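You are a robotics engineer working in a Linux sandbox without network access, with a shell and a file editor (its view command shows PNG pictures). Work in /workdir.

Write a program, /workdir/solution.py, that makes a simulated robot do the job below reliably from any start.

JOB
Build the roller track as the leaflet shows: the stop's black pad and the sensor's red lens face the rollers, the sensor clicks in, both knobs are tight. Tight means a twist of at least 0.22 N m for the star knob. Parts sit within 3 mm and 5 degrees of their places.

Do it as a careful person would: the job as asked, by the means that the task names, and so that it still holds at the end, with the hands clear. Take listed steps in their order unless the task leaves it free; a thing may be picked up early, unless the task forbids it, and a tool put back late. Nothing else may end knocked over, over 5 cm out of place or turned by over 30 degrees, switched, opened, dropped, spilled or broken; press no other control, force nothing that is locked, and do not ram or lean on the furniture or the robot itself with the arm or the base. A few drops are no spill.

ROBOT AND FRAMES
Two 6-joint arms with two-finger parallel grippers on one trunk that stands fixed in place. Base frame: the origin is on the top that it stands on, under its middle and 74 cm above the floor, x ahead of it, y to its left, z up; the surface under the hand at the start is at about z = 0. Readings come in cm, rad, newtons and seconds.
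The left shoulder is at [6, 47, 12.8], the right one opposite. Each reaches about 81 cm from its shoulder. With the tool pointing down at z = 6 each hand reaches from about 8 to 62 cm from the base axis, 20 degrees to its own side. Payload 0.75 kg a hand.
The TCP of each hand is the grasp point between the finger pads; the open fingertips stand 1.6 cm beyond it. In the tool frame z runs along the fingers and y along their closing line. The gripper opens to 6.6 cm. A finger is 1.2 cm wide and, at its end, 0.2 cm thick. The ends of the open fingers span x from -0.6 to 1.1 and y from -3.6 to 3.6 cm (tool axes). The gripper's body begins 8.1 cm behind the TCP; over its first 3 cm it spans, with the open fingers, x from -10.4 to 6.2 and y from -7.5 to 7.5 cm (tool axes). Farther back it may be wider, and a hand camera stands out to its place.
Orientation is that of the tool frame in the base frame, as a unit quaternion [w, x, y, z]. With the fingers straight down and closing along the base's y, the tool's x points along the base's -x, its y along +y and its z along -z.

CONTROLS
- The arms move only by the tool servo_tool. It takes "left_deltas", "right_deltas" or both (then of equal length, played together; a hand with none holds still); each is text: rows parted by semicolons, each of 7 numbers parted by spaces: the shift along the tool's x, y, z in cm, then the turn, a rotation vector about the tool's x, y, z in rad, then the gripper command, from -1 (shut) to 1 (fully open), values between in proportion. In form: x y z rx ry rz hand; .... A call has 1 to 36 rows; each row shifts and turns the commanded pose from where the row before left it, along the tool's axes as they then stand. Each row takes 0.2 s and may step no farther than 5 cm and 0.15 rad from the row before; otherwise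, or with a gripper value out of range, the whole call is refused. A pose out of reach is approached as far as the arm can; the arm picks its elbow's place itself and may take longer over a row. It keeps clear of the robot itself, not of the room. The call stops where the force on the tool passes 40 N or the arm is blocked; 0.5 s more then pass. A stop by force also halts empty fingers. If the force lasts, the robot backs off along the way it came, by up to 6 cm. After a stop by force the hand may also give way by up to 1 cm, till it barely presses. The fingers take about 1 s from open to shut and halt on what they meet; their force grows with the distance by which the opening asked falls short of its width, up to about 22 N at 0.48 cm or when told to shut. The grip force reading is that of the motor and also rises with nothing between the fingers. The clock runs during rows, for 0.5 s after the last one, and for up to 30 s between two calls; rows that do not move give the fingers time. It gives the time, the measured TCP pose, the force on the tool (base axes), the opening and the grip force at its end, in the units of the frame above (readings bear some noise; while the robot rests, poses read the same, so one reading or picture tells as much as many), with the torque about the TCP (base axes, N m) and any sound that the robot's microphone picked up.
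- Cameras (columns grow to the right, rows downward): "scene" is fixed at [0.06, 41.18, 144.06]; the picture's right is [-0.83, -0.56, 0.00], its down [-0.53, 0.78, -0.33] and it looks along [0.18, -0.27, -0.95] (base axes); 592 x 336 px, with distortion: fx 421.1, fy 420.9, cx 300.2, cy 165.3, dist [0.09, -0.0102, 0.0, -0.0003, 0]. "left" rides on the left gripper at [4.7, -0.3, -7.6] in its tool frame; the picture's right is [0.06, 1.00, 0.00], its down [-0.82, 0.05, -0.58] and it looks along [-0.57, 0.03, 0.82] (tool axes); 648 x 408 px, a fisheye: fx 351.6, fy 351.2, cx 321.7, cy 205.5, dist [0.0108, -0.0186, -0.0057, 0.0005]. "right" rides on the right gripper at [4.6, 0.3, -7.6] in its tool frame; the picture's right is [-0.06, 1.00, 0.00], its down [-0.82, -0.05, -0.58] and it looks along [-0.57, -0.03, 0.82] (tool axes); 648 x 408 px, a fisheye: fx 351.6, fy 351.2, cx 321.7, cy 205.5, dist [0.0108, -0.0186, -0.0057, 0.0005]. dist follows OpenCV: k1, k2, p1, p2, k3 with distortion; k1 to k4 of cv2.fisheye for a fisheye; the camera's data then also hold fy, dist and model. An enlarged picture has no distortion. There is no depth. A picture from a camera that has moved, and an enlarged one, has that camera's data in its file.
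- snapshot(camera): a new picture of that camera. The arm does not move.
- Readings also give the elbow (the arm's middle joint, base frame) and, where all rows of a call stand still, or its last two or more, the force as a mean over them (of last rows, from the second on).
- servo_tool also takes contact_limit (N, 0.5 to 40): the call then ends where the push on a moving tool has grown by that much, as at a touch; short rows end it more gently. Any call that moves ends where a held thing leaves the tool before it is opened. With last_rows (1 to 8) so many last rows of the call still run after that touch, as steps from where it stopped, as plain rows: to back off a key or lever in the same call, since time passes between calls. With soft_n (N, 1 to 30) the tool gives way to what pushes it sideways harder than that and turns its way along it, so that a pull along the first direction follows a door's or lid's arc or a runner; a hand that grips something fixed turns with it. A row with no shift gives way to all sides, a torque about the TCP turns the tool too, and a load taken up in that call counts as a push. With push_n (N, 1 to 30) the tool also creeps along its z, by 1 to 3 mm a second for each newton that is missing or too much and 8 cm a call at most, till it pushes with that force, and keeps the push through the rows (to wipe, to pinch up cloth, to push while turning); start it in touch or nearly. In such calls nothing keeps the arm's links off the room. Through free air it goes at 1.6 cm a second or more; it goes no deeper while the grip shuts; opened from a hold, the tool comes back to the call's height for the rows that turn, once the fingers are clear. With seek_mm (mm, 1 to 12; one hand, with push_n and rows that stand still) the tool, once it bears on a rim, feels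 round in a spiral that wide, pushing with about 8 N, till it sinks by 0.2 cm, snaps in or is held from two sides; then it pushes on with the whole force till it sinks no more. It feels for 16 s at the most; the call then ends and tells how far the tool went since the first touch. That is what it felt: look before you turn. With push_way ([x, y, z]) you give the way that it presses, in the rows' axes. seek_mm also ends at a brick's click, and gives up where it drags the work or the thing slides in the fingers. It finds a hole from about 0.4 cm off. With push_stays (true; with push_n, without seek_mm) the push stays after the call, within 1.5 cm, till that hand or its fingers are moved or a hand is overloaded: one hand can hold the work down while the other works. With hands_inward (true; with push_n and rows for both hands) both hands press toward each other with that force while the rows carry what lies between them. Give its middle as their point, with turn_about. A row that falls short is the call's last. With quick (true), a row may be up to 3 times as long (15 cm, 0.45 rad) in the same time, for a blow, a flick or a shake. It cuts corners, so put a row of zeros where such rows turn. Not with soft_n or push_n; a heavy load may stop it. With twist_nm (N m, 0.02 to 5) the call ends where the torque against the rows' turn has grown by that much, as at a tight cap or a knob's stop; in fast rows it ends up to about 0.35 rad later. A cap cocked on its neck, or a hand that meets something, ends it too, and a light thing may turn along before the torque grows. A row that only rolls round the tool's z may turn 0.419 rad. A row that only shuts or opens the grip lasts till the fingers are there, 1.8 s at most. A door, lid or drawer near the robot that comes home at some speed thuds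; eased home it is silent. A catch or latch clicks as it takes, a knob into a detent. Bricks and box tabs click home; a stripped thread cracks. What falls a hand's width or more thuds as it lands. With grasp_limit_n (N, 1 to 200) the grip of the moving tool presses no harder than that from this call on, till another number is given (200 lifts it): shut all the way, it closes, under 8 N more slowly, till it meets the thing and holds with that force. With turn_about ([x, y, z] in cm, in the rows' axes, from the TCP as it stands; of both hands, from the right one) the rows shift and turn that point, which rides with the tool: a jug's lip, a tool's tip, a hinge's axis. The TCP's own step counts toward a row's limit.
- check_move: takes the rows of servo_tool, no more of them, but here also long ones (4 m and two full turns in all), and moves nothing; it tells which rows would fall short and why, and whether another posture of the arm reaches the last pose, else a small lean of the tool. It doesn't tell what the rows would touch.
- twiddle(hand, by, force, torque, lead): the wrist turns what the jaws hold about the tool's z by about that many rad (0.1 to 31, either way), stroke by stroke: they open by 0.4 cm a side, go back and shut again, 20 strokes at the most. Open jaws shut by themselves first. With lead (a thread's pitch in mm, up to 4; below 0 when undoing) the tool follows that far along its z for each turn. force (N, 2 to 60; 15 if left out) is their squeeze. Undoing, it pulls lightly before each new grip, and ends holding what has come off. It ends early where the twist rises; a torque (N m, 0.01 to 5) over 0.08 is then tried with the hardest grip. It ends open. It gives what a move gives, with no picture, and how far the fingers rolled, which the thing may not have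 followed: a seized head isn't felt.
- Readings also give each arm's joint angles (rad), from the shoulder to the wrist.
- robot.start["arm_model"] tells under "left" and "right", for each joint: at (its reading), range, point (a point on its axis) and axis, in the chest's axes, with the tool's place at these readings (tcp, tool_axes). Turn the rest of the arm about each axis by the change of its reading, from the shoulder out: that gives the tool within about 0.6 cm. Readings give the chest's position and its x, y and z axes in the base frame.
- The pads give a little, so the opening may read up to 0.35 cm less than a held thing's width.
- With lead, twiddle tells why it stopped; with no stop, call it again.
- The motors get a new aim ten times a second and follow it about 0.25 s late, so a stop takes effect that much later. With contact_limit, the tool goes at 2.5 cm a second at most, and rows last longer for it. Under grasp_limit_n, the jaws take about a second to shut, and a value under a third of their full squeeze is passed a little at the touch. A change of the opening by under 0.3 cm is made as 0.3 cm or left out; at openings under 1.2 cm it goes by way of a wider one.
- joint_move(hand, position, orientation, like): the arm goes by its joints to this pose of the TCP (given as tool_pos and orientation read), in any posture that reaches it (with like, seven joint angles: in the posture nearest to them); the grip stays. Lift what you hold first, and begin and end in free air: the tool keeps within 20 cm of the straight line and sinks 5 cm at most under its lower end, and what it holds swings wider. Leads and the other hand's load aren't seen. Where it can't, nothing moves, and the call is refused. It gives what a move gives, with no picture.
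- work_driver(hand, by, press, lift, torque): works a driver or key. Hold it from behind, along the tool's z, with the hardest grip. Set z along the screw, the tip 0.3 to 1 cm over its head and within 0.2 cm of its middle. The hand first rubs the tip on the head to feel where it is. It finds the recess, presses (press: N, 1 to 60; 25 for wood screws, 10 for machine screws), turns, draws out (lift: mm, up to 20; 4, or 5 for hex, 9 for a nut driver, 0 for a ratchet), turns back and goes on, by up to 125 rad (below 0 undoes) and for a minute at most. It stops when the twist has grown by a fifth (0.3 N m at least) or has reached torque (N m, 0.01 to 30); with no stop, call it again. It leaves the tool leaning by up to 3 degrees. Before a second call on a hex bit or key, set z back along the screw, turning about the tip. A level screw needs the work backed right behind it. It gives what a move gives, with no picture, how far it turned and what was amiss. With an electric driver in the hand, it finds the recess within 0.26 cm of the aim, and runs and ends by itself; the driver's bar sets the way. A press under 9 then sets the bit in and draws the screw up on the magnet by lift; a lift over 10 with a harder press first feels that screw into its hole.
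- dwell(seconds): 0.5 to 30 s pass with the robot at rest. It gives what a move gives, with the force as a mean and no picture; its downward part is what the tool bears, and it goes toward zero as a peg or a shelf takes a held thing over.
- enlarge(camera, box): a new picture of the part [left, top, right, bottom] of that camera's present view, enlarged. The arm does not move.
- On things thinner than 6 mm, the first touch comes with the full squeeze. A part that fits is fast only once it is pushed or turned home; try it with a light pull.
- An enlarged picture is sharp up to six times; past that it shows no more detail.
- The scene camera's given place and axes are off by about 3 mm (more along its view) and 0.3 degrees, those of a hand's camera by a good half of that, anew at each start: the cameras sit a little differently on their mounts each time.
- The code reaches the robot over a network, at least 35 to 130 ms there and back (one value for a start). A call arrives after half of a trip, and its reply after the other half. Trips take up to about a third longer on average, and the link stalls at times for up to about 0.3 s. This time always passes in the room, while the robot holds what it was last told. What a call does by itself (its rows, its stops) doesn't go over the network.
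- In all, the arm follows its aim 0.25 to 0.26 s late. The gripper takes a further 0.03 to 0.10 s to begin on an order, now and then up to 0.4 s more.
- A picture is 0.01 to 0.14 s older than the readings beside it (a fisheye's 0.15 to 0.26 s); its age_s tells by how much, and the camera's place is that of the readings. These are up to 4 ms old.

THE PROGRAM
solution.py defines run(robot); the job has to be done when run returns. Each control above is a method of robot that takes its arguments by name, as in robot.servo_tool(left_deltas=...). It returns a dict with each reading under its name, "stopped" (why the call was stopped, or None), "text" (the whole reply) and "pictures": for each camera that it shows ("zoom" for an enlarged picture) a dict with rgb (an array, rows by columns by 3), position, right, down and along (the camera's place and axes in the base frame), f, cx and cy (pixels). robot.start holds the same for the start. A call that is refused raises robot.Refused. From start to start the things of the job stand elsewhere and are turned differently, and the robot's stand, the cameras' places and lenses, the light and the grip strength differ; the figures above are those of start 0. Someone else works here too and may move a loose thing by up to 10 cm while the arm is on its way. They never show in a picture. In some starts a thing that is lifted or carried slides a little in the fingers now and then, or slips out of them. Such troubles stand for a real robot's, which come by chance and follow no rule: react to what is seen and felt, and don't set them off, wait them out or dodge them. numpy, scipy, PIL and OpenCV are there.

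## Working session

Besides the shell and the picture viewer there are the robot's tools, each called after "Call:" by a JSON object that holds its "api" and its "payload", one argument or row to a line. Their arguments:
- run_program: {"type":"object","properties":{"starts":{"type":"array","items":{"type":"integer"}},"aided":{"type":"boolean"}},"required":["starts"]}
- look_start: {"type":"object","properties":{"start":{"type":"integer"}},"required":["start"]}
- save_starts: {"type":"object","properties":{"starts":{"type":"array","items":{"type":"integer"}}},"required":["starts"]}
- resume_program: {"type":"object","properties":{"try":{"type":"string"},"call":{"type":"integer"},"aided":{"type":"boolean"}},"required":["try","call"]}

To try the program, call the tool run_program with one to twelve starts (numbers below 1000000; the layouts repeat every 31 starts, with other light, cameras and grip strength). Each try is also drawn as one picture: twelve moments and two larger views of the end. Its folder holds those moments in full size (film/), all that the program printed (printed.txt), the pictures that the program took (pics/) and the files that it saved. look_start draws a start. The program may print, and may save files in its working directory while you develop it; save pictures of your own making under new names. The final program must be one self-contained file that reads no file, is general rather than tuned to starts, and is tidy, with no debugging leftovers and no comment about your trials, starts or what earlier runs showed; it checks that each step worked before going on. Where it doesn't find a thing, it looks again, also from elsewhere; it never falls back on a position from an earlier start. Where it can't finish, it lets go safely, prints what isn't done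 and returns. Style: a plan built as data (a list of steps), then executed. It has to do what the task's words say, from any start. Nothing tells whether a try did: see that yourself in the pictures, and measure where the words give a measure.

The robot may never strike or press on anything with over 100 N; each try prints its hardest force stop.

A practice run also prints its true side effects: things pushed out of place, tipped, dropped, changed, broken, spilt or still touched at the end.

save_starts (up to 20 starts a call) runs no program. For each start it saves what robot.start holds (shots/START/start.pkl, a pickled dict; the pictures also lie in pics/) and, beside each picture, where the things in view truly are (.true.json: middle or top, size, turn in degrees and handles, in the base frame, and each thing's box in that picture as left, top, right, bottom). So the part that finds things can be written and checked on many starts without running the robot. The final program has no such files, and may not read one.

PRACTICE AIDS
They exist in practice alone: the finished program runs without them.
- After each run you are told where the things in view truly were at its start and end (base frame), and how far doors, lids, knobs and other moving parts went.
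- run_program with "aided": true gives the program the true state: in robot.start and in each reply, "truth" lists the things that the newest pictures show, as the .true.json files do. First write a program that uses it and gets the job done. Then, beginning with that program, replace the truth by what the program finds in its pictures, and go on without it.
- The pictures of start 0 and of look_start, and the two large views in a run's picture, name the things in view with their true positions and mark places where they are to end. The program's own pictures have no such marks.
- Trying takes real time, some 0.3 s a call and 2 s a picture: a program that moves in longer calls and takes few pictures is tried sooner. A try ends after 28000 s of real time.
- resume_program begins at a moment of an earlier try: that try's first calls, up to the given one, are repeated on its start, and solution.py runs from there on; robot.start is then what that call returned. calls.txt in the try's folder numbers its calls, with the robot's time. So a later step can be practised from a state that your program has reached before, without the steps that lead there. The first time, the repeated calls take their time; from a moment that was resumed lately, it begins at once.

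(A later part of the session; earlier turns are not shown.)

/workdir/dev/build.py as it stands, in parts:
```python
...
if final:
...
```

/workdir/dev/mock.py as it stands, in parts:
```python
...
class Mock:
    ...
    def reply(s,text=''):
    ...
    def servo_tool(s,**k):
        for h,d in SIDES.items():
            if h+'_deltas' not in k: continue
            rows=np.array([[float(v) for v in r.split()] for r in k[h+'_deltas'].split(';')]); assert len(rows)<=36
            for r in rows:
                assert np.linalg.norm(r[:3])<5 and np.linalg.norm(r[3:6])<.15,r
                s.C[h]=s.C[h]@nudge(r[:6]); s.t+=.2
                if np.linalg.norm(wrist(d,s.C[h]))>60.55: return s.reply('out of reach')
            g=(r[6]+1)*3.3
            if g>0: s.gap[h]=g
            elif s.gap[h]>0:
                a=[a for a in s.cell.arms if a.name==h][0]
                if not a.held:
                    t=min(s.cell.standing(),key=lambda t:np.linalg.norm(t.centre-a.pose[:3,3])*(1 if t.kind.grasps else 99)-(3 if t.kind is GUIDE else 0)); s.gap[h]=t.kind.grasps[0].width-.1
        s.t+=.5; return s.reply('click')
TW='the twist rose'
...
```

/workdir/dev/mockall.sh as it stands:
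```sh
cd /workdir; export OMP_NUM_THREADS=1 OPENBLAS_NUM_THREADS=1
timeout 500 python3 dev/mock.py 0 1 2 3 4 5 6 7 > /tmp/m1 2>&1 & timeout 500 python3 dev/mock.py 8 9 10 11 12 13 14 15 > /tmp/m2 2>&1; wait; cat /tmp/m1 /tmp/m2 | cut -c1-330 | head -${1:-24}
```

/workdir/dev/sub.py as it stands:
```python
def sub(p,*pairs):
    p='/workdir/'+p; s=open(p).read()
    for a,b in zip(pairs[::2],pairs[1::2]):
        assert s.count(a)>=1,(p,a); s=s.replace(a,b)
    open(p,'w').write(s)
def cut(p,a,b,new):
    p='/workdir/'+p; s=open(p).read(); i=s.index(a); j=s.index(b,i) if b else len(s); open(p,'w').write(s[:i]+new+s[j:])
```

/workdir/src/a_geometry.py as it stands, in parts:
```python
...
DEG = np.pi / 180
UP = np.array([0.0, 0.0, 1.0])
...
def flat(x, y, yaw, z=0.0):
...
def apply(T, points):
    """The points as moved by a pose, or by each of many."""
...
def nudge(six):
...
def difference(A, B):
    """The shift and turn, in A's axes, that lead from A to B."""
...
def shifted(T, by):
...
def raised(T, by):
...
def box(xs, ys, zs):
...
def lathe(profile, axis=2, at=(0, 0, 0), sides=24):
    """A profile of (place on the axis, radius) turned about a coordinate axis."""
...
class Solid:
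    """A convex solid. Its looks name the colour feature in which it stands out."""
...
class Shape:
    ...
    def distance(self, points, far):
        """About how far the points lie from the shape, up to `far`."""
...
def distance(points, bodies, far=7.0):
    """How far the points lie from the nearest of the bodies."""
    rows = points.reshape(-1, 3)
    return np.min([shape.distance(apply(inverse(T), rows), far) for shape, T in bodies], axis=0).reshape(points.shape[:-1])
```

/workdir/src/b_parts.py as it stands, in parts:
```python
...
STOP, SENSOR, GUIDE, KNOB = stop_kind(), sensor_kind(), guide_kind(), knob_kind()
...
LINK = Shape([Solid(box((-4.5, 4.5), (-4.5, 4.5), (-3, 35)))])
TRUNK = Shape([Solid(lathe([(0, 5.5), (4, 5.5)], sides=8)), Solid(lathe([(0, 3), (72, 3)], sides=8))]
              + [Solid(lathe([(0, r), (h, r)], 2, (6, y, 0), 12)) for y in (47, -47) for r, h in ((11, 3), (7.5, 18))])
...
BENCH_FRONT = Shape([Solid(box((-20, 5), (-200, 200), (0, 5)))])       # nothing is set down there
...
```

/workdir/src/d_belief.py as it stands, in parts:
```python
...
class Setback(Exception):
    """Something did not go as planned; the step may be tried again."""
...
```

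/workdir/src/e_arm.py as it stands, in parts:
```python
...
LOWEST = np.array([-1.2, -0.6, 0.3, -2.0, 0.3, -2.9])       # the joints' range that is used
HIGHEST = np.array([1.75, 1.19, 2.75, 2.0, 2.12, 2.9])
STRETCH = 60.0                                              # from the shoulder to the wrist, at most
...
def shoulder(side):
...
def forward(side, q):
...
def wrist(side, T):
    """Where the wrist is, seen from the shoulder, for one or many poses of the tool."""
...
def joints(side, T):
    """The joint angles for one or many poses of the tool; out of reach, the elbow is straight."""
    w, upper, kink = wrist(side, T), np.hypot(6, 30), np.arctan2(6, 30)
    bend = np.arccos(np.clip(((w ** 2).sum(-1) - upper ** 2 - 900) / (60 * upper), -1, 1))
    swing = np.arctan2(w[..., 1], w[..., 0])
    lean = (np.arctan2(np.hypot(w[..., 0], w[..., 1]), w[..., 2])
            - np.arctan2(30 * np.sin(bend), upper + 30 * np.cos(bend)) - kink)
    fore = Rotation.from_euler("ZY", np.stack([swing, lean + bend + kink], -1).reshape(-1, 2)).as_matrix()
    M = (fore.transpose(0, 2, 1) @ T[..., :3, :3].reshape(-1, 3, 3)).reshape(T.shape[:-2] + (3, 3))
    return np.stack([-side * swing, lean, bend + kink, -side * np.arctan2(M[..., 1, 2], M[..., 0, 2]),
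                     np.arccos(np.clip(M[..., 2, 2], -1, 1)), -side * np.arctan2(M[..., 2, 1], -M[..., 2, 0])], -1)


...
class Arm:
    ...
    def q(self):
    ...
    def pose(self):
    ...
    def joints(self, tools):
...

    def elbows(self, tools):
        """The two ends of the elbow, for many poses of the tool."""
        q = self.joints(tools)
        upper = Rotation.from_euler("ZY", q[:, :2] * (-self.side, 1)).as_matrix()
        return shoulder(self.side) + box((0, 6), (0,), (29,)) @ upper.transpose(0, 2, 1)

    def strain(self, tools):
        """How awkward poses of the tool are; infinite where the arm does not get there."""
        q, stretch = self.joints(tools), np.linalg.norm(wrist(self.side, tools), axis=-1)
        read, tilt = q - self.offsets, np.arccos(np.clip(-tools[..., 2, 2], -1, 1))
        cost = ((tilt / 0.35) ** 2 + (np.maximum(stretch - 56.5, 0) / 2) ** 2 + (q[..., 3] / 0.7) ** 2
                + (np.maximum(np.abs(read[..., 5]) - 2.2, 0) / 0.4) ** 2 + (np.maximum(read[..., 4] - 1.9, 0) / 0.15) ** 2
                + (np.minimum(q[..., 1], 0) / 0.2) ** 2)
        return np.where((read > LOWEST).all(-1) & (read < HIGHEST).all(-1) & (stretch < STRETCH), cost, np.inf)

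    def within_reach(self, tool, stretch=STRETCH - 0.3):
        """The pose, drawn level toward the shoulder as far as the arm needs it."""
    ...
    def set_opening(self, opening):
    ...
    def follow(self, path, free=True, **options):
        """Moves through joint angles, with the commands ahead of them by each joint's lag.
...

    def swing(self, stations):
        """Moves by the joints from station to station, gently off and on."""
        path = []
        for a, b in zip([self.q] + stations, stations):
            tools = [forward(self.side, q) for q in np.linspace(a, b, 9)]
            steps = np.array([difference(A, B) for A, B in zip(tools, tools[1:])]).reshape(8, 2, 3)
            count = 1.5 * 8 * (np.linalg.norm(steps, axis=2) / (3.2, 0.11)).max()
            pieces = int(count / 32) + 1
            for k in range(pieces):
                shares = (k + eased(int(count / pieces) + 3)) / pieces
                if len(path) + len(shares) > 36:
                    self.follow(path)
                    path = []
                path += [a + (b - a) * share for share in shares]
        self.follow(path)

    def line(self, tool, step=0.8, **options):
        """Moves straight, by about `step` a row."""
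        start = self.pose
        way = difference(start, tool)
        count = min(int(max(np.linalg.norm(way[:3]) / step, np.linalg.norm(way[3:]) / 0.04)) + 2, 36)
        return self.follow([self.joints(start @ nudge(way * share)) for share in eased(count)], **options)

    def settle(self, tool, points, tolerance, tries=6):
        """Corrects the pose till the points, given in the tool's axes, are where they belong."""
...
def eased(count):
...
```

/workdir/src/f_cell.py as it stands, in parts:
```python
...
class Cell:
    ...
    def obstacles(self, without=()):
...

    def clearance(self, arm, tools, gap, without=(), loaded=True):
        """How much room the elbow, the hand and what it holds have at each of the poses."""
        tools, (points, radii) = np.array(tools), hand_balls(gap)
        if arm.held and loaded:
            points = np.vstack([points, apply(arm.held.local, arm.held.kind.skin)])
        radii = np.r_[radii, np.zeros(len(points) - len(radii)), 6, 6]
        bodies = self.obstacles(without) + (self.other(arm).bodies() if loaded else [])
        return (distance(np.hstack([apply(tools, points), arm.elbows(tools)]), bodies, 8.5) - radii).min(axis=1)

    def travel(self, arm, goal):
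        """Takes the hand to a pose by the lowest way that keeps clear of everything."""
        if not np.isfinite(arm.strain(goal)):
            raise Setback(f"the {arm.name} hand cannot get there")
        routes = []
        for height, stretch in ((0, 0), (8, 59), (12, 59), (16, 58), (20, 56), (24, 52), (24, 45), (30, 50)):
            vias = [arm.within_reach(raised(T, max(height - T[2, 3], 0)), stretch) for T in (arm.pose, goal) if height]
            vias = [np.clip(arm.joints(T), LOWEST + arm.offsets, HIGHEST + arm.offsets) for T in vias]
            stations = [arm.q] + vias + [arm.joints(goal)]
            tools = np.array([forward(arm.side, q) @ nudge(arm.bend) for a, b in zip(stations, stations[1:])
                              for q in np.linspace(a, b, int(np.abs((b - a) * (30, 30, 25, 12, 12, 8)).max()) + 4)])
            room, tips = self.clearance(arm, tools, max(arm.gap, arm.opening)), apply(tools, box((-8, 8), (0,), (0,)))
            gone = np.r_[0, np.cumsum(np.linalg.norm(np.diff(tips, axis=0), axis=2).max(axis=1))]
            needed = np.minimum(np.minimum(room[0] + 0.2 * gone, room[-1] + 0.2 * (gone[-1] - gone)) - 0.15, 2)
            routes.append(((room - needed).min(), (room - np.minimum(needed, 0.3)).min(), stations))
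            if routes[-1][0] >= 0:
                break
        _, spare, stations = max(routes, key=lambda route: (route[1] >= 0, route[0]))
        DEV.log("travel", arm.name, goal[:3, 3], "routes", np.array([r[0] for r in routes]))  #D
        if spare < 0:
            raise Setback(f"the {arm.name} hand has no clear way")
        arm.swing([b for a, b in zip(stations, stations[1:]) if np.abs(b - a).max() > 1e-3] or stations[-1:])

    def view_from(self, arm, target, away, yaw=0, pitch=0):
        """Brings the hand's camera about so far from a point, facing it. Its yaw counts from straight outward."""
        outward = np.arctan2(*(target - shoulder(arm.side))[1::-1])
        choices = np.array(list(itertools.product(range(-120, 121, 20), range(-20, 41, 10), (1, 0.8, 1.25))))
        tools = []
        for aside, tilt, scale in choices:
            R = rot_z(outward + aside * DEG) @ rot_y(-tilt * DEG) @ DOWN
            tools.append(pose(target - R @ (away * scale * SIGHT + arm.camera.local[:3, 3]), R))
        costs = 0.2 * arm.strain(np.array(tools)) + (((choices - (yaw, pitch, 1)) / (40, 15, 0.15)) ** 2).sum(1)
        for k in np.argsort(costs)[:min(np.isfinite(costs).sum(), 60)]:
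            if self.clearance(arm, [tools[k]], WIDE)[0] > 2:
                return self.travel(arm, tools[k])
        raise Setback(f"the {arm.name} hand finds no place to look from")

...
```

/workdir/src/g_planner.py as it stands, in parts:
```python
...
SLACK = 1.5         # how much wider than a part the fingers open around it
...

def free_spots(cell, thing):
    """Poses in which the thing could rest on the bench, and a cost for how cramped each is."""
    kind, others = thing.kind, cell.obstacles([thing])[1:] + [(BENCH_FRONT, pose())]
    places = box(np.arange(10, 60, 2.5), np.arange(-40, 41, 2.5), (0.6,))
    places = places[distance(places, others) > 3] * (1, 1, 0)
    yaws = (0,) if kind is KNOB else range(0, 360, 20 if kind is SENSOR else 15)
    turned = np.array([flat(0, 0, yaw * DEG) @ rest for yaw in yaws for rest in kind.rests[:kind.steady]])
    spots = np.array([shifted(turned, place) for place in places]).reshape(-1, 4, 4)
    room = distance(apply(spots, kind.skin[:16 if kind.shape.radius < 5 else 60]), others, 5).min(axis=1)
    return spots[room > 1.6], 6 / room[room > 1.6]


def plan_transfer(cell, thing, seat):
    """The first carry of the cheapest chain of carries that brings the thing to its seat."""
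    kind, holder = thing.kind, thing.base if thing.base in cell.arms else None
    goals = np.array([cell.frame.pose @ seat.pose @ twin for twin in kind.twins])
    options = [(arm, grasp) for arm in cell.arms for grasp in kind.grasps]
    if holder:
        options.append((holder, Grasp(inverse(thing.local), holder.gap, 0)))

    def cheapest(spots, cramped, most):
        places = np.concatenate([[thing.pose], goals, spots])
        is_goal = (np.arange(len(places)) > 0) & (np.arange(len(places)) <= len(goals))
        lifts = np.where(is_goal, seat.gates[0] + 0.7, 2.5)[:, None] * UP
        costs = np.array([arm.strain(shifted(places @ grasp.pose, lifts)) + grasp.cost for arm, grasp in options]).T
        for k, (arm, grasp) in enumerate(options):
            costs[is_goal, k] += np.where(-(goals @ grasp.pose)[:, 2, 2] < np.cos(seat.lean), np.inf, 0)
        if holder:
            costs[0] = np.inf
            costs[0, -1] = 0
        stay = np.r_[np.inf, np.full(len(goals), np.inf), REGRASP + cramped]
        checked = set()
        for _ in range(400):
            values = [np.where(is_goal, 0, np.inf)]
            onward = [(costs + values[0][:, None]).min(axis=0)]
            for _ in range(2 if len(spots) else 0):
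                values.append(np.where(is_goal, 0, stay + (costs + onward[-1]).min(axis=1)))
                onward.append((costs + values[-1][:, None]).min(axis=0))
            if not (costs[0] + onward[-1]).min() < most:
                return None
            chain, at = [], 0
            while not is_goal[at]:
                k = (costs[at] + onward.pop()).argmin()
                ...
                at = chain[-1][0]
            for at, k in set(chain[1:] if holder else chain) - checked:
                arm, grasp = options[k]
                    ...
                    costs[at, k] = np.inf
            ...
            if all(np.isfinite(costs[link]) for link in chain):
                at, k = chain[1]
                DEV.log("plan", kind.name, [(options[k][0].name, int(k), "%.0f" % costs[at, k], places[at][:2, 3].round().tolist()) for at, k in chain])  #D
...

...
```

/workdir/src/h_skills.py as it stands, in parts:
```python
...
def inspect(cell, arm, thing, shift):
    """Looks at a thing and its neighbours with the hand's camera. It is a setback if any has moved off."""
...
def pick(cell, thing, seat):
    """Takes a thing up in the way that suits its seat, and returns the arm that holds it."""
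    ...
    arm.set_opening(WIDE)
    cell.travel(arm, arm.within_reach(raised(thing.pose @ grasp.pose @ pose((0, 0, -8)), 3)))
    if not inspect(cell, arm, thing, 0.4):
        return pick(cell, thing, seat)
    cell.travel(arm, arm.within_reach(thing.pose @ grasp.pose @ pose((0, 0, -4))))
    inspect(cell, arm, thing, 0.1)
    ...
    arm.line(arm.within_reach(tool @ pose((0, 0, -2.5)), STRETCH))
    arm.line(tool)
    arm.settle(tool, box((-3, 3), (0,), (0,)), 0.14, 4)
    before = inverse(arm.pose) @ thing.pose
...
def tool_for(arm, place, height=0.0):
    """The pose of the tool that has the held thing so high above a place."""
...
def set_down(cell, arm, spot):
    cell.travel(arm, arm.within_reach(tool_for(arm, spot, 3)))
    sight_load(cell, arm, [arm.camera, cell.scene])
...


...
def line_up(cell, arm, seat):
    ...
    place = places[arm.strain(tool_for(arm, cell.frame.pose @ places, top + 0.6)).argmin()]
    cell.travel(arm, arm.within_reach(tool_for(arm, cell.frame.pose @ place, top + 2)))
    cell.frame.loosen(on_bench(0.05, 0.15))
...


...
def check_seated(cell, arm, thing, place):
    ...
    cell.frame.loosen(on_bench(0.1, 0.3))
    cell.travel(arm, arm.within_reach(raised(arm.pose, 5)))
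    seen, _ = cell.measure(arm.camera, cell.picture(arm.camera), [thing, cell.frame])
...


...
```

```bash
cd /workdir; python3 - <<'E'
import sys; sys.path.insert(0,'dev')
from sub import *
cut('src/g_planner.py','def free_spots','def plan_transfer','''def free_spots(cell, thing):
    """Poses in which the thing could rest on the bench, and a cost for how cramped each is."""
    kind, others = thing.kind, cell.obstacles([thing])[1:] + [(BENCH_FRONT, pose())]
    places, apart = box(np.arange(9, 62, 1.0), np.arange(-48, 49, 1.0), (0.6,)), 4 if kind.shape.radius < 5 else 2
    room, chosen = distance(places, others), []
    while room.max() > 3.2:
        chosen.append(places[room.argmax()] * (1, 1, 0))
        room[np.linalg.norm(places - chosen[-1], axis=1) < apart] = 0
    yaws = (0,) if kind is KNOB else range(0, 360, 20 if kind is SENSOR else 15)
    turned = np.array([flat(0, 0, yaw * DEG) @ rest for yaw in yaws for rest in kind.rests[:kind.steady]])
    spots = np.array([shifted(turned, place) for place in chosen]).reshape(-1, 4, 4)
    room = distance(apply(spots, kind.skin[:16 if kind.shape.radius < 5 else 50]), others, 5).min(axis=1)
    return spots[room > 1.5], 6 / room[room > 1.5]


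''')
cut('src/g_planner.py','        costs = np.array([arm.strain(','        for k, (arm','''        costs = np.array([np.maximum(*(arm.strain(shifted(places @ grasp.pose, by)) for by in (0, lifts))) + grasp.cost
                          for arm, grasp in options]).T
''')
cut('src/g_planner.py','        checked = set()','            values = [','''        unchecked = np.isfinite(costs)
        unchecked[0] &= not holder
        while True:
''')
cut('src/g_planner.py','            for at, k in set(chain','                at, k = chain[1]','''            for k in {k for at, k in chain if unchecked[at, k]}:
                (arm, grasp), index = options[k], np.flatnonzero(unchecked[:, k])
                for back in (0, 2.5):
                    tools = places[index] @ grasp.pose @ pose((0, 0, -back))
                    clear = cell.clearance(arm, tools, grasp.width + SLACK, [thing], loaded=False, far=6.5) > 0.08
                    costs[index[~clear], k], index = np.inf, index[clear]
                unchecked[:, k] = False
            if all(np.isfinite(costs[link]) for link in chain):
''')
sub('src/f_cell.py','without=(), loaded=True):','without=(), loaded=True, far=8.5):','bodies, 8.5)','bodies, far)',
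'''    def view_from(''','''    def hover(self, arm, tool, back=0.0, up=0.0):
        """Takes the hand so far back from a pose and so far above it, or as far as it can."""
        for share in (1, 0.8, 0.6, 0.45, 0.3):
            goal = arm.within_reach(raised(tool @ pose((0, 0, -back * share)), up * share))
            if np.isfinite(arm.strain(goal)) and self.clearance(arm, [goal], arm.opening or arm.gap)[0] > 0.25:
                break
        self.travel(arm, goal)

    def view_from(''')
sub('src/e_arm.py','+ (np.minimum(q[..., 1], 0) / 0.2) ** 2)','+ (np.minimum(q[..., 1], 0) / 0.2) ** 2 + (np.minimum(read[..., 4] - 0.7, 0) / 0.15) ** 2)',
'''        upper = Rotation.from_euler("ZY", q[:, :2] * (-self.side, 1)).as_matrix()
        return shoulder(self.side) + box((0, 6), (0,), (29,)) @ upper.transpose(0, 2, 1)''','''        out = np.c_[np.cos(q[:, 0]), -self.side * np.sin(q[:, 0]), np.zeros(len(q))]
        s, c = np.sin(q[:, 1:2]), np.cos(q[:, 1:2])
        return shoulder(self.side) + np.stack([(29 * s + x * c) * out + (29 * c - x * s) * UP for x in (0, 6)], 1)''',
'''    fore = Rotation.from_euler("ZY", np.stack([swing, lean + bend + kink], -1).reshape(-1, 2)).as_matrix()
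    M = (fore.transpose(0, 2, 1) @ T[..., :3, :3].reshape(-1, 3, 3)).reshape(T.shape[:-2] + (3, 3))
''','''    (s, c), (sp, cp) = ((np.sin(a), np.cos(a)) for a in (swing, lean + bend + kink))
    M = np.stack([c * cp, s * cp, -sp, -s, c, 0 * c, c * sp, s * sp, cp], -1).reshape(T.shape[:-2] + (3, 3)) @ T[..., :3, :3]
''')
sub('src/h_skills.py','cell.travel(arm, arm.within_reach(raised(thing.pose @ grasp.pose @ pose((0, 0, -8)), 3)))','cell.hover(arm, thing.pose @ grasp.pose, 8, 3)',
'cell.travel(arm, arm.within_reach(thing.pose @ grasp.pose @ pose((0, 0, -4))))','cell.hover(arm, thing.pose @ grasp.pose, 4)',
'cell.travel(arm, arm.within_reach(tool_for(arm, spot, 3)))','cell.hover(arm, tool_for(arm, spot), up=3)',
'cell.travel(arm, arm.within_reach(tool_for(arm, cell.frame.pose @ place, top + 2)))','cell.hover(arm, tool_for(arm, cell.frame.pose @ place, top + 0.5), up=1.5)',
'cell.travel(arm, arm.within_reach(raised(arm.pose, 5)))','cell.hover(arm, arm.pose, up=5)')
sub('src/a_geometry.py','.reshape(points.shape[:-1])','.reshape(points.shape[:-1])')
E
bash dev/mockall.sh
```

```text
0 465s 228 calls cpu 4 L0+0 L0+0 R0+0 R0+0 R0+0 L0+0 R0+0 R6+6/R0+0 L0+0 R4+3! R4+3! R4+3! L0+0 L1+0 {'the right hand has no clear way'}
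1 539s 257 calls cpu 11 L0+0 R0+0 L0+0 R0+0 R0+0 L0+0 R1+1 R1+0/L8+6! L8+6! L8+6! R3+3/L2+1 L0+3 L0+0 L1+1/R0+0 {'the left hand has no clear way'}
2 445s 224 calls cpu 10 L0+0 L0+0 R0+0 R0+0 R0+0 L0+0 R0+0 R0+0/R4+8/R0+0! R4+8/R0+0! R4+8/R0+0! R1+2 L0+0 L1+0 L0+0 {'the right hand has no clear way'}
3 514s 259 calls cpu 13 L0+0 L0+0 R0+1 R0+0 R0+0 L0+1 R0+0 R2+0/R6+6/R0+0 R3+3 L0+0 L1+2 L0+0 set()
4 541s 264 calls cpu 6 L0+0 R0+0 L1+0 R0+0 L0+1 R0+0 R0+0 R1+1/R5+9 R0+0 L0+0 L0+0/R0+0 L0+0 set()
5 626s 301 calls cpu 49 L0+0 L0+0 R0+0 R0+0 R0+0 L0+0/R0+0 R0+0 R1+1/L6+8/R0+0 L1+4 R0+0 L0+0/R0+0 L4+0 set()
6 551s 262 calls cpu 7 R0+0 L0+0 R0+0 L0+0 R0+1 L0+0 R1+0/L2+0 R0+0/L5+8 L0+0 R4+3 L0+0 L0+0 set()
7 530s 271 calls cpu 32 L0+0 L0+0 R0+0 R0+0 R0+0 L0+0/R0+0 R0+0 R6+6/R0+0 R0+0 L2+0 L0+0/R0+0 L0+0 set()
8 509s 255 calls cpu 12 L0+0 L0+0 R0+1 R1+1 R0+0 L0+1 R0+0 R3+0/R4+8/R0+1 R3+5 L0+0 L0+2 L6+0 set()
9 481s 239 calls cpu 4 L0+0 L0+0 R0+1 R0+0 R0+0 L0+0 R1+0 R5+6/R0+0 L3+3 L0+0 L0+0 L0+0 set()
10 503s 255 calls cpu 12 L0+0 L0+0 R0+1 R0+0 R0+0 L0+0 R0+0 R0+0/R4+7/R0+1 R4+4 L0+0 L0+2 L2+0 set()
11 530s 271 calls cpu 20 L0+0 L0+0 R0+0 R0+0 R0+0 L0+0/R0+0 R0+0 R5+6/R0+0 R0+0 L0+0 L1+1/R0+0 L1+0 set()
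12 550s 265 calls cpu 5 R0+0 L0+0 R0+0 L0+1 R0+0 L1+2 R1+0 R7+6/L0+0 L0+0 R1+0 L0+0 L1+1/R0+0 set()
13 491s 242 calls cpu 4 L0+1 R0+0 L0+0 R1+0 R0+0 L0+0 R2+0 R8+12 R3+1 L0+0 L1+1/R0+0 L0+0 set()
14 509s 246 calls cpu 10 L0+0 R0+0 L1+0 R0+0 R0+0 L0+0 R2+0 R4+2/L8+6! L8+6! L8+6! L0+0 R1+1 L0+0 L1+1/R0+0 {'the left hand has no clear way'}
15 493s 254 calls cpu 6 L0+0 L0+0 R0+0 R0+0 R0+0 L1+4 R1+0 R0+0/R7+5 L0+0 R0+0 L0+2 L3+1/L0+0 set()
```

```bash
cd /workdir; git add -A src dev/*.py >/dev/null; git commit -qm wip; python3 dev/build.py 'steps=[0,1,2,3,4,5,6]'; grep -B4 -m1 SETBACK /tmp/mock0.log | cut -c1-200;  grep -B3 -m1 SETBACK /tmp/mock1.log | cut -c1-200; grep -B3 -m1 SETBACK /tmp/mock2.log | cut -c1-200
```

```text
1610 lines
189|392   >> servo_tool {} None click
189|392 travel right [ 56.37 -16.31  12.49] routes [0.5]
190|397   >> servo_tool {} None click
190|397 travel right [ 56.4  -14.39   4.23] routes [-0.66 -0.57 -0.54 -0.37 -0.36 -0.34 -0.35 -0.31]
190|397 SETBACK the right hand has no clear way
148|313 travel right [ 33. -45.  22.] routes [0.5]
149|318   >> servo_tool {} None click
149|318 travel left [  9.03 -16.28   4.42] routes [-2.9  -3.06 -3.18 -4.2  -7.68 -9.68 -9.66 -9.71]
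149|318 SETBACK the left hand has no clear way
148|298 travel right [ 11.   -10.67  10.53] routes [-0.52  0.01]
149|302   >> servo_tool {} None click
149|302 travel right [ 11.   -15.22   2.47] routes [-0.31 -0.22 -0.41 -1.2  -1.25 -1.24 -0.43 -0.87]
149|302 SETBACK the right hand has no clear waybash: git: command not found
bash: git: command not found
```

Call:
{"api": "run_program", "payload": {
  "starts": [3],
  "aided": true
}}

```text
start 3: the program ran to its end; ended at 429 s after 260 calls; force stops 0; side effects: none; picture: runs/013_start3/film.png
truly, at the start (base frame, cm): track frame middle [33.4, 2.1, 3.2], turned -91.0 degrees; steel roller middle [36.9, 36.5, 2.2], turned -96.0 degrees; steel roller middle [31.7, -19.2, 2.2], turned -88.0 degrees; steel roller middle [35.8, 25.3, 2.2], turned -96.0 degrees; steel roller middle [32.1, -30.4, 2.2], turned -88.0 degrees; brake roller middle [36.4, 30.9, 2.2], turned -96.0 degrees; brake roller middle [31.9, -24.8, 2.2], turned -88.0 degrees; end stop middle [34.6, -47.3, 2.5], turned -83.0 degrees; guide rail middle [54.3, 26.2, 0.8], turned -85.0 degrees; guide rail middle [54.5, -7.2, 0.8], turned -95.0 degrees; star knob middle [37.5, 51.8, 1.3], turned -20.0 degrees; star knob middle [62.7, 37.5, 1.3], turned 93.0 degrees; photo sensor middle [56.2, -29.4, 1.0], turned 133.0 degrees; roller cradle middle [31.9, -24.9, 1.3], turned -88.0 degrees; roller cradle middle [36.3, 30.8, 1.3], turned -96.0 degrees; leaflet middle [68.7, -2.6, 13.3], turned -92.0 degrees
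truly, at the end (base frame, cm): track frame middle [33.4, 2.1, 3.2], turned -91.0 degrees; steel roller middle [32.1, 11.2, 3.4], turned -91.0 degrees; steel roller middle [32.2, 6.6, 3.4], turned 89.0 degrees; steel roller middle [32.2, 15.8, 3.4], turned -91.0 degrees; steel roller middle [32.1, 2.1, 3.4], turned 89.0 degrees; brake roller middle [31.9, -7.1, 3.4], turned 89.0 degrees; brake roller middle [32.0, -2.6, 3.4], turned -91.0 degrees; end stop middle [31.8, -11.8, 3.9], turned -91.0 degrees; guide rail middle [54.3, 26.2, 0.8], turned -85.0 degrees; guide rail middle [54.5, -7.2, 0.8], turned -95.0 degrees; star knob middle [37.5, 51.8, 1.3], turned -20.0 degrees; star knob middle [62.7, 37.5, 1.3], turned 93.0 degrees; photo sensor middle [56.2, -29.4, 1.0], turned 133.0 degrees; roller cradle middle [31.9, -24.8, 1.3], turned -88.0 degrees; roller cradle middle [36.3, 30.9, 1.3], turned -96.0 degrees; leaflet middle [68.7, -2.6, 13.3], turned -92.0 degrees
```

```bash
cd /workdir; awk '/STEP 0/,/STEP 1/' runs/013_start3/dev.log | cut -c1-210;  awk '/STEP 1/,0' runs/013_start3/dev.log | grep -E 'STEP|GRIP|gate|down|SEATED|CAUGHT|sought|>>|SETB|inhand|real' | cut -c1-190
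```

```text
47|80 ==== STEP 0 steel roller
47|80 plan steel roller [('left', 48, '0', [37.0, 25.0]), ('left', 48, '0', [33.0, 16.0])]
47|80 travel left [36.98 25.42 13.98] routes [0.5]
50|97 fit#26  left  x1.6 frame m0.96 n67 d0.17/0.1 e[0.77 0.08 0.  ] ; cradle m0.91 n133 d0.26/0.1 e[0.99 0.21 0.  ] ; steel roller m0.91 n105 d0.28/0.1 e[0.88 0.15 0.  ] ; guide rail m0.66 n178 d0.21/0.1 e[ 0.
50|97 travel left [36.81 25.33  6.97] routes [0.5]
53|101 fit#27  left  x1.1 frame m0.95 n76 d0.05/0.1 e[0.75 0.03 0.  ] ; cradle m0.93 n151 d0.02/0.0 e[0.83 0.09 0.  ] ; steel roller m0.94 n134 d0.03/0.1 e[ 0.71  0.07 -0.01]
56|105 settled 0.09
57|107 GRIP steel roller 2.23 [ 0.03  0.02  0.1  -0.08  0.2  -0.  ]
59|110 plan steel roller [('left', 196, '0', [36.0, 26.0]), ('left', 196, '0', [33.0, 16.0])]
59|110 travel left [33.38 15.88  7.28] routes [-0.75  0.14]
62|114 fit#28  left  x0.9 steel roller m0.92 n134 d0.23/0.7 e[ 0.68  0.   -0.19] ; frame m0.97 n76 d0.03/0.0 e[0.75 0.01 0.  ]
63|114 fit#29  scene z x1.0 steel roller m0.89 n47 d0.16/0.3 e[0.7  0.03 0.14] ; frame m0.95 n458 d0.02/0.0 e[0.75 0.01 0.  ]
64|114 fit#30  right z x3.8 steel roller m0.93 n222 d0.22/0.5 e[0.84 0.03 0.13] ; frame m0.82 n613 d0.28/0.2 e[0.74 0.01 0.01]
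64|114 inhand [0.26 0.01 0.66] [127.04 127.09   0.48] sd [0.02 0.06 0.05 0.15 0.   0.15]
65|116 settled 0.09
66|118 gate 1.05 [ 0.03 -0.05  0.53 -0.09  0.02 -0.04] [ 1.2  0.1 -0.6]
67|119 down [-0.02 -0.01 -0.   -0.11  0.03 -0.12] [-0.6  2.1  6.6]
71|124 travel left [33.14 15.91 12.98] routes [0.5]
74|127 fit#31  left  x1.6 steel roller m0.92 n113 d0.12/0.1 e[ 0.72  0.12 -0.01] ; frame m0.95 n231 d0.11/0.2 e[0.62 0.04 0.01]
74|127 SEATED? steel roller True [0.02 0.02 0.05] [-11.5   -0.02   3.38]
74|127 ==== STEP 1 steel roller
74|127 ==== STEP 1 steel roller
84|141 GRIP steel roller 2.23 [-0.12 -0.1  -0.01  0.03 -0.03  0.38]
91|151 inhand [0.34 0.01 0.86] [127.3  127.06   0.22] sd [0.02 0.06 0.05 0.15 0.   0.15]
93|154 gate 1.05 [-0.05 -0.03  0.51  0.12  0.09 -0.13] [ 0.4 -1.6  1.4]
94|156 down [-0.01  0.01 -0.02  0.25  0.06 -0.06] [-0.5  1.   5.3]
101|165 SEATED? steel roller True [0.01 0.02 0.09] [-6.9   0.02  3.34]
101|165 ==== STEP 2 steel roller
112|186 GRIP steel roller 2.23 [ 0.13  0.1   0.11  0.    0.24 -0.04]
120|204 inhand [ 0.14 -0.    0.65] [121.75 121.81  11.17] sd [0.02 0.05 0.05 0.14 0.   0.14]
125|210 gate 1.05 [-0.09 -0.06  0.38 -0.13 -0.29  0.09] [ 0.3  2.2 -0.5]
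126|212 down [-0.03  0.09  0.   -0.03 -0.03  0.01] [-1.  -0.1  4.4]
133|220 SEATED? steel roller True [0.08 0.02 0.18] [-2.36  0.01  3.26]
133|220 ==== STEP 3 steel roller
144|241 GRIP steel roller 2.23 [ 0.04  0.08 -0.08 -0.05 -0.16  0.24]
152|258 inhand [0.27 0.   0.81] [-127.44 -127.07    0.05] sd [0.02 0.06 0.05 0.13 0.   0.15]
155|263 gate 1.05 [ 0.02  0.04  0.64  0.12 -0.32  0.16] [ 3.   6.3 -0.7]
156|265 down [ 0.02  0.08  0.01  0.17 -0.15  0.01] [-1.2 -3.   6. ]
163|273 SEATED? steel roller True [0.01 0.04 0.2 ] [ 2.3  -0.04  3.22]
163|273 ==== STEP 4 brake roller
174|294 GRIP brake roller 2.23 [-0.06 -0.05  0.05  0.04 -0.05  0.09]
181|304 inhand [ 0.29 -0.    0.71] [-127.33 -127.21    0.02] sd [0.02 0.05 0.05 0.13 0.   0.14]
184|308 gate 1.05 [-0.03 -0.09  0.28  0.18 -0.11 -0.13] [0.4 1.7 0.4]
185|309 down [-0.03 -0.09 -0.    0.15  0.04 -0.07] [-0.1 -1.7  7.3]
192|317 SEATED? brake roller True [0.04 0.03 0.1 ] [6.93 0.02 3.35]
192|317 ==== STEP 5 brake roller
203|340 GRIP brake roller 2.23 [ 0.09  0.01  0.03  0.22  0.13 -0.71]
211|357 inhand [ 0.01 -0.    0.77] [121.46 122.64  10.58] sd [0.02 0.06 0.05 0.14 0.   0.14]
216|364 gate 1.05 [ 0.11  0.04  0.49  0.04  0.09 -0.18] [ 1.1 -1.1 -0.2]
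217|365 down [ 0.06  0.02 -0.02  0.08 -0.11 -0.13] [ 2.5 -2.2  8.3]
224|374 SEATED? brake roller True [0.04 0.02 0.26] [11.52  0.01  3.24]
224|374 ==== STEP 6 end stop
236|399 GRIP end stop 1.65 [ 0.14  0.07  0.14 -0.12  0.14 -0.27]
243|408 inhand [ 0.25 -0.18  4.66] [-127.01  126.69    0.52] sd [0.03 0.05 0.05 0.13 0.27 0.13]
251|418 gate 2.65 [ 0.03  0.04  1.98  0.12 -0.15 -0.02] [-0.4  0.9  1.2]
252|420 gate 1.15 [-0.02 -0.    0.46 -0.16  0.05 -0.06] [-0.4 -0.2  0.4]
253|421 down [-0.    0.04 -0.08 -0.12  0.06  0.  ] [ 0.2 -0.3  6.3]
260|429 SEATED? end stop True [0.05 0.04 0.17] [16.31 -0.04  1.5 ]
260|429 real 394s cpu 25s pics 65
```

```bash
cd /workdir; python3 - <<'E'
import sys; sys.path.insert(0,'dev')
from sub import *
cut('src/e_arm.py','    def elbows(','    def strain(','''    def balls(self, tools):
        """The middles of balls that cover the elbow and the forearm, for many poses of the tool."""
        q = self.joints(tools)
        out = np.c_[np.cos(q[:, 0]), -self.side * np.sin(q[:, 0]), np.zeros(len(q))]
        s, c = np.sin(q[:, 1:2]), np.cos(q[:, 1:2])
        back, elbow = ((29 * s + x * c) * out + (29 * c - x * s) * UP for x in (0, 6))
        forearm = [elbow + share * (wrist(self.side, tools) - elbow) for share in (0, 0.2, 0.4, 0.6, 0.8)]
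        return shoulder(self.side) + np.stack([back] + forearm, 1)

''')
cut('src/e_arm.py','    def swing(','    def line(','''    def leg(self, start, goal):
        """Joint angles from one pose to another: along a straight line if that is short, else by the joints."""
        way, a, b = difference(start, goal), self.joints(start), self.joints(goal)
        shares = np.linspace(0, 1, int(np.abs((b - a) * (40, 40, 30, 15, 15, 10)).max()) + 5)
        if np.linalg.norm(way[:3]) < 20 and np.abs(b - a)[3:].max() < 0.6:
            return self.joints(np.array([start @ nudge(way * share) for share in shares]))
        return a + np.outer(shares, b - a)

    def swing(self, legs):
        """Moves along the legs, gently off and on in each."""
        path = []
        for leg in legs:
            tools = [forward(self.side, q) for q in leg]
            steps = np.array([difference(A, B) for A, B in zip(tools, tools[1:])]).reshape(-1, 2, 3)
            gone = np.r_[0, np.cumsum((np.linalg.norm(steps, axis=2) / (3.2, 0.11)).max(axis=1) + 1e-6)]
            pieces = int(1.5 * gone[-1] / 32) + 1
            for k in range(pieces):
                marks = gone[-1] * (k + eased(int(1.5 * gone[-1] / pieces) + 3)) / pieces
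                if len(path) + len(marks) > 36:
                    self.follow(path)
                    path = []
                path += list(np.array([np.interp(marks, gone, angles) for angles in leg.T]).T)
        self.follow(path)

''')
cut('src/f_cell.py','    def travel(','    def view_from(','''    def travel(self, arm, goal):
        """Takes the hand to a pose by the lowest way that keeps clear of everything."""
        if not np.isfinite(arm.strain(goal)):
            raise Setback(f"the {arm.name} hand cannot get there")
        routes = []
        for height, stretch in ((0, 0), (8, 59), (12, 59), (16, 58), (20, 56), (12, 53), (24, 52), (24, 45), (30, 50)):
            vias = [arm.within_reach(raised(T, max(height - T[2, 3], 0)), stretch) for T in (arm.pose, goal) if height]
            vias = [forward(arm.side, np.clip(arm.joints(T), LOWEST + arm.offsets, HIGHEST + arm.offsets)) for T in vias]
            stations = [arm.pose] + [T @ nudge(arm.bend) for T in vias] + [goal]
            legs = [arm.leg(a, b) for a, b in zip(stations, stations[1:]) if np.abs(a - b).max() > 1e-3 or b is goal]
            tools = np.array([forward(arm.side, q) for q in np.vstack(legs)]) @ nudge(arm.bend)
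            room, tips = self.clearance(arm, tools, arm.opening or arm.gap), apply(tools, box((-8, 8), (0,), (0,)))
            gone = np.r_[0, np.cumsum(np.linalg.norm(np.diff(tips, axis=0), axis=2).max(axis=1))]
            needed = np.minimum(np.minimum(room[0] + 0.2 * gone, room[-1] + 0.2 * (gone[-1] - gone)) - 0.15, 2)
            least = np.minimum(np.minimum(room[0] + 0.02 * gone, room[-1] + 0.02 * (gone[-1] - gone)) - 0.15, 0.5)
            routes.append(((room - least).min() >= 0, (room - needed).min(), legs))
            if routes[-1][1] >= 0:
                break
        passable, _, legs = max(routes, key=lambda route: route[:2])
        DEV.log("travel", arm.name, goal[:3, 3], "routes", np.array([r[1] for r in routes]), "%.2f %.2f" % (room[0], room[-1]))  #D
        if not passable:
            raise Setback(f"the {arm.name} hand has no clear way")
        arm.swing(legs)

    def hover(self, arm, tool, back=0.0, up=0.0):
        """Takes the hand about so far back from a pose and so far above it. Tells whether there was room."""
        for share in (1, 0.8, 1.3, 0.6, 1.7, 0.4, 0.2):
            goal = arm.within_reach(raised(tool @ pose((0, 0, -back * share)), up * share))
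            if np.isfinite(arm.strain(goal)) and self.clearance(arm, [goal], arm.opening or arm.gap)[0] > 0.4:
                self.travel(arm, goal)
                return True
        return False

''')
sub('src/f_cell.py','np.zeros(len(points) - len(radii)), 6, 6]','np.zeros(len(points) - len(radii)), np.full(6, 6.0)]','arm.elbows(','arm.balls(','the elbow, the hand and what it holds have','the arm, the hand and what it holds have')
sub('src/b_parts.py','Solid(lathe([(0, 3), (72, 3)], sides=8))','Solid(lathe([(0, 4), (72, 4)], sides=8))')
cut('src/h_skills.py','    cell.hover(arm, thing.pose @ grasp.pose, 8, 3)','    arm.line(tool)\n    arm.settle(tool, box','''    if not cell.hover(arm, thing.pose @ grasp.pose, 8, 3):
        cell.view_from(arm, thing.centre, 24)
    if not inspect(cell, arm, thing, 0.4):
        return pick(cell, thing, seat)
    if cell.hover(arm, thing.pose @ grasp.pose, 4):
        inspect(cell, arm, thing, 0.1)
    tool = thing.pose @ grasp.pose
    arm.set_opening(grasp.width + SLACK)
    cell.travel(arm, arm.within_reach(tool @ pose((0, 0, -2.5)), STRETCH - 0.01))
''')
sub('src/g_planner.py','np.arange(9, 62, 1.0)','np.arange(11, 62, 1.0)')
sub('dev/mock.py',"return s.reply('click')","return s.reply('click' if 'push_n' in k else '')")
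E
bash dev/mockall.sh; python3 dev/build.py 'steps=[8,9,10,11,7]'
```

```text
0 479s 241 calls cpu 5 L0+0 L0+0 R0+0 R0+0 R0+0 L0+0 R0+0 R6+6/R0+0 L0+0 R4+3 L0+0 L1+0 set()
1 577s 277 calls cpu 11 L0+0 R0+0 L0+0 R0+0 R0+0 L0+0 R1+1 R1+1/L6+8 R3+3/L2+1 L0+3 L0+0 L1+2/R0+0 set()
2 492s 252 calls cpu 9 L0+0 L0+0 R0+0 R0+0 R0+0 L0+0 R0+0 R0+0/R4+8/R0+0 R1+2 L0+0 L1+0 L0+0 set()
3 512s 258 calls cpu 14 L0+0 L0+0 R0+1 R0+0 R0+0 L0+1 R0+0 R2+0/R6+6/R0+0 R3+3 L0+0 L1+2 L0+0 set()
4 530s 262 calls cpu 7 L0+0 R0+0 L1+0 R0+0 L0+1 R0+0 R0+0 R1+1/R5+9 R0+0 L0+0 L0+0/R0+0 L0+0 set()
5 611s 294 calls cpu 51 L0+0 L0+0 R0+0 R0+0 R0+0 L0+0/R0+0 R0+0 R1+1/L6+8/R0+0 L1+4 R0+0 L0+0/R0+0 L4+0 set()
6 565s 297 calls cpu 10 R0+0 L0+0 R0+0 L0+0 R0+1 L0+0 R1+0/L2+0! L0+0! L0+0! R0+0/L5+8! L5+8! L5+8! L0+0! L0+0! L0+0! R4+3 L0+0! L0+0! L0+0! L0+0! L0+0! L0+0! {'the left hand has no clear way', 'the guide rail was not grasped', 'the star knob was not grasped', 'the sensor was not grasped'}
7 519s 271 calls cpu 33 L0+0 L0+0 R0+0 R0+0 R0+0 L0+0/R0+0 R0+0 R6+6/R0+0 R0+0 L2+0 L0+0/R0+0 L0+0 set()
8 388s 197 calls cpu 13 L0+0 L0+0 R0+1 R1+1 R0+0 L0+1 R0+0 R3+0/R4+8/R0+1! R0+1! R0+1! R3+5! R3+5! R3+5! R2+2! R2+2! R2+2! L0+2 L6+0 {'the right hand has no clear way'}
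9 475s 238 calls cpu 5 L0+0 L0+0 R0+1 R0+0 R0+0 L0+0 R1+0 R5+6/R0+0 L3+3 L0+0 L0+0 L0+0 set()
10 494s 254 calls cpu 12 L0+0 L0+0 R0+1 R0+0 R0+0 L0+0 R0+0 R0+0/R4+8/R0+1 R4+4 L0+0 L0+2 L2+0 set()
11 513s 267 calls cpu 26 L0+0 L0+0 R0+0 R0+0 R0+0 L0+2/R0+0 R0+0 R5+6/R1+0 R0+0 L0+0 L1+1/R0+0 L1+0 set()
12 533s 259 calls cpu 6 R0+0 L0+0 R0+0 L0+1 R0+0 L1+2 R1+0 R7+6/L0+0 L0+0 R1+0 L0+0 L1+1/R0+0 set()
13 468s 237 calls cpu 5 L0+1 R0+0 L0+0 R1+0 R0+0 L0+0 R2+0 R8+12 R3+1 L0+0 L1+2/R0+0 L0+0 set()
14 542s 262 calls cpu 10 L0+0 R0+0 L1+0 R0+0 R0+0 L0+0 R2+0 R4+6/L6+8 L0+0 R1+1 L0+0 L2+1/R0+0 set()
15 470s 248 calls cpu 6 L0+0 L0+0 R0+0 R0+0 R0+0 L1+4 R1+0 R0+0/R7+5 L0+0 R1+1 L0+2 L3+1/L0+0 set()
1623 lines
```

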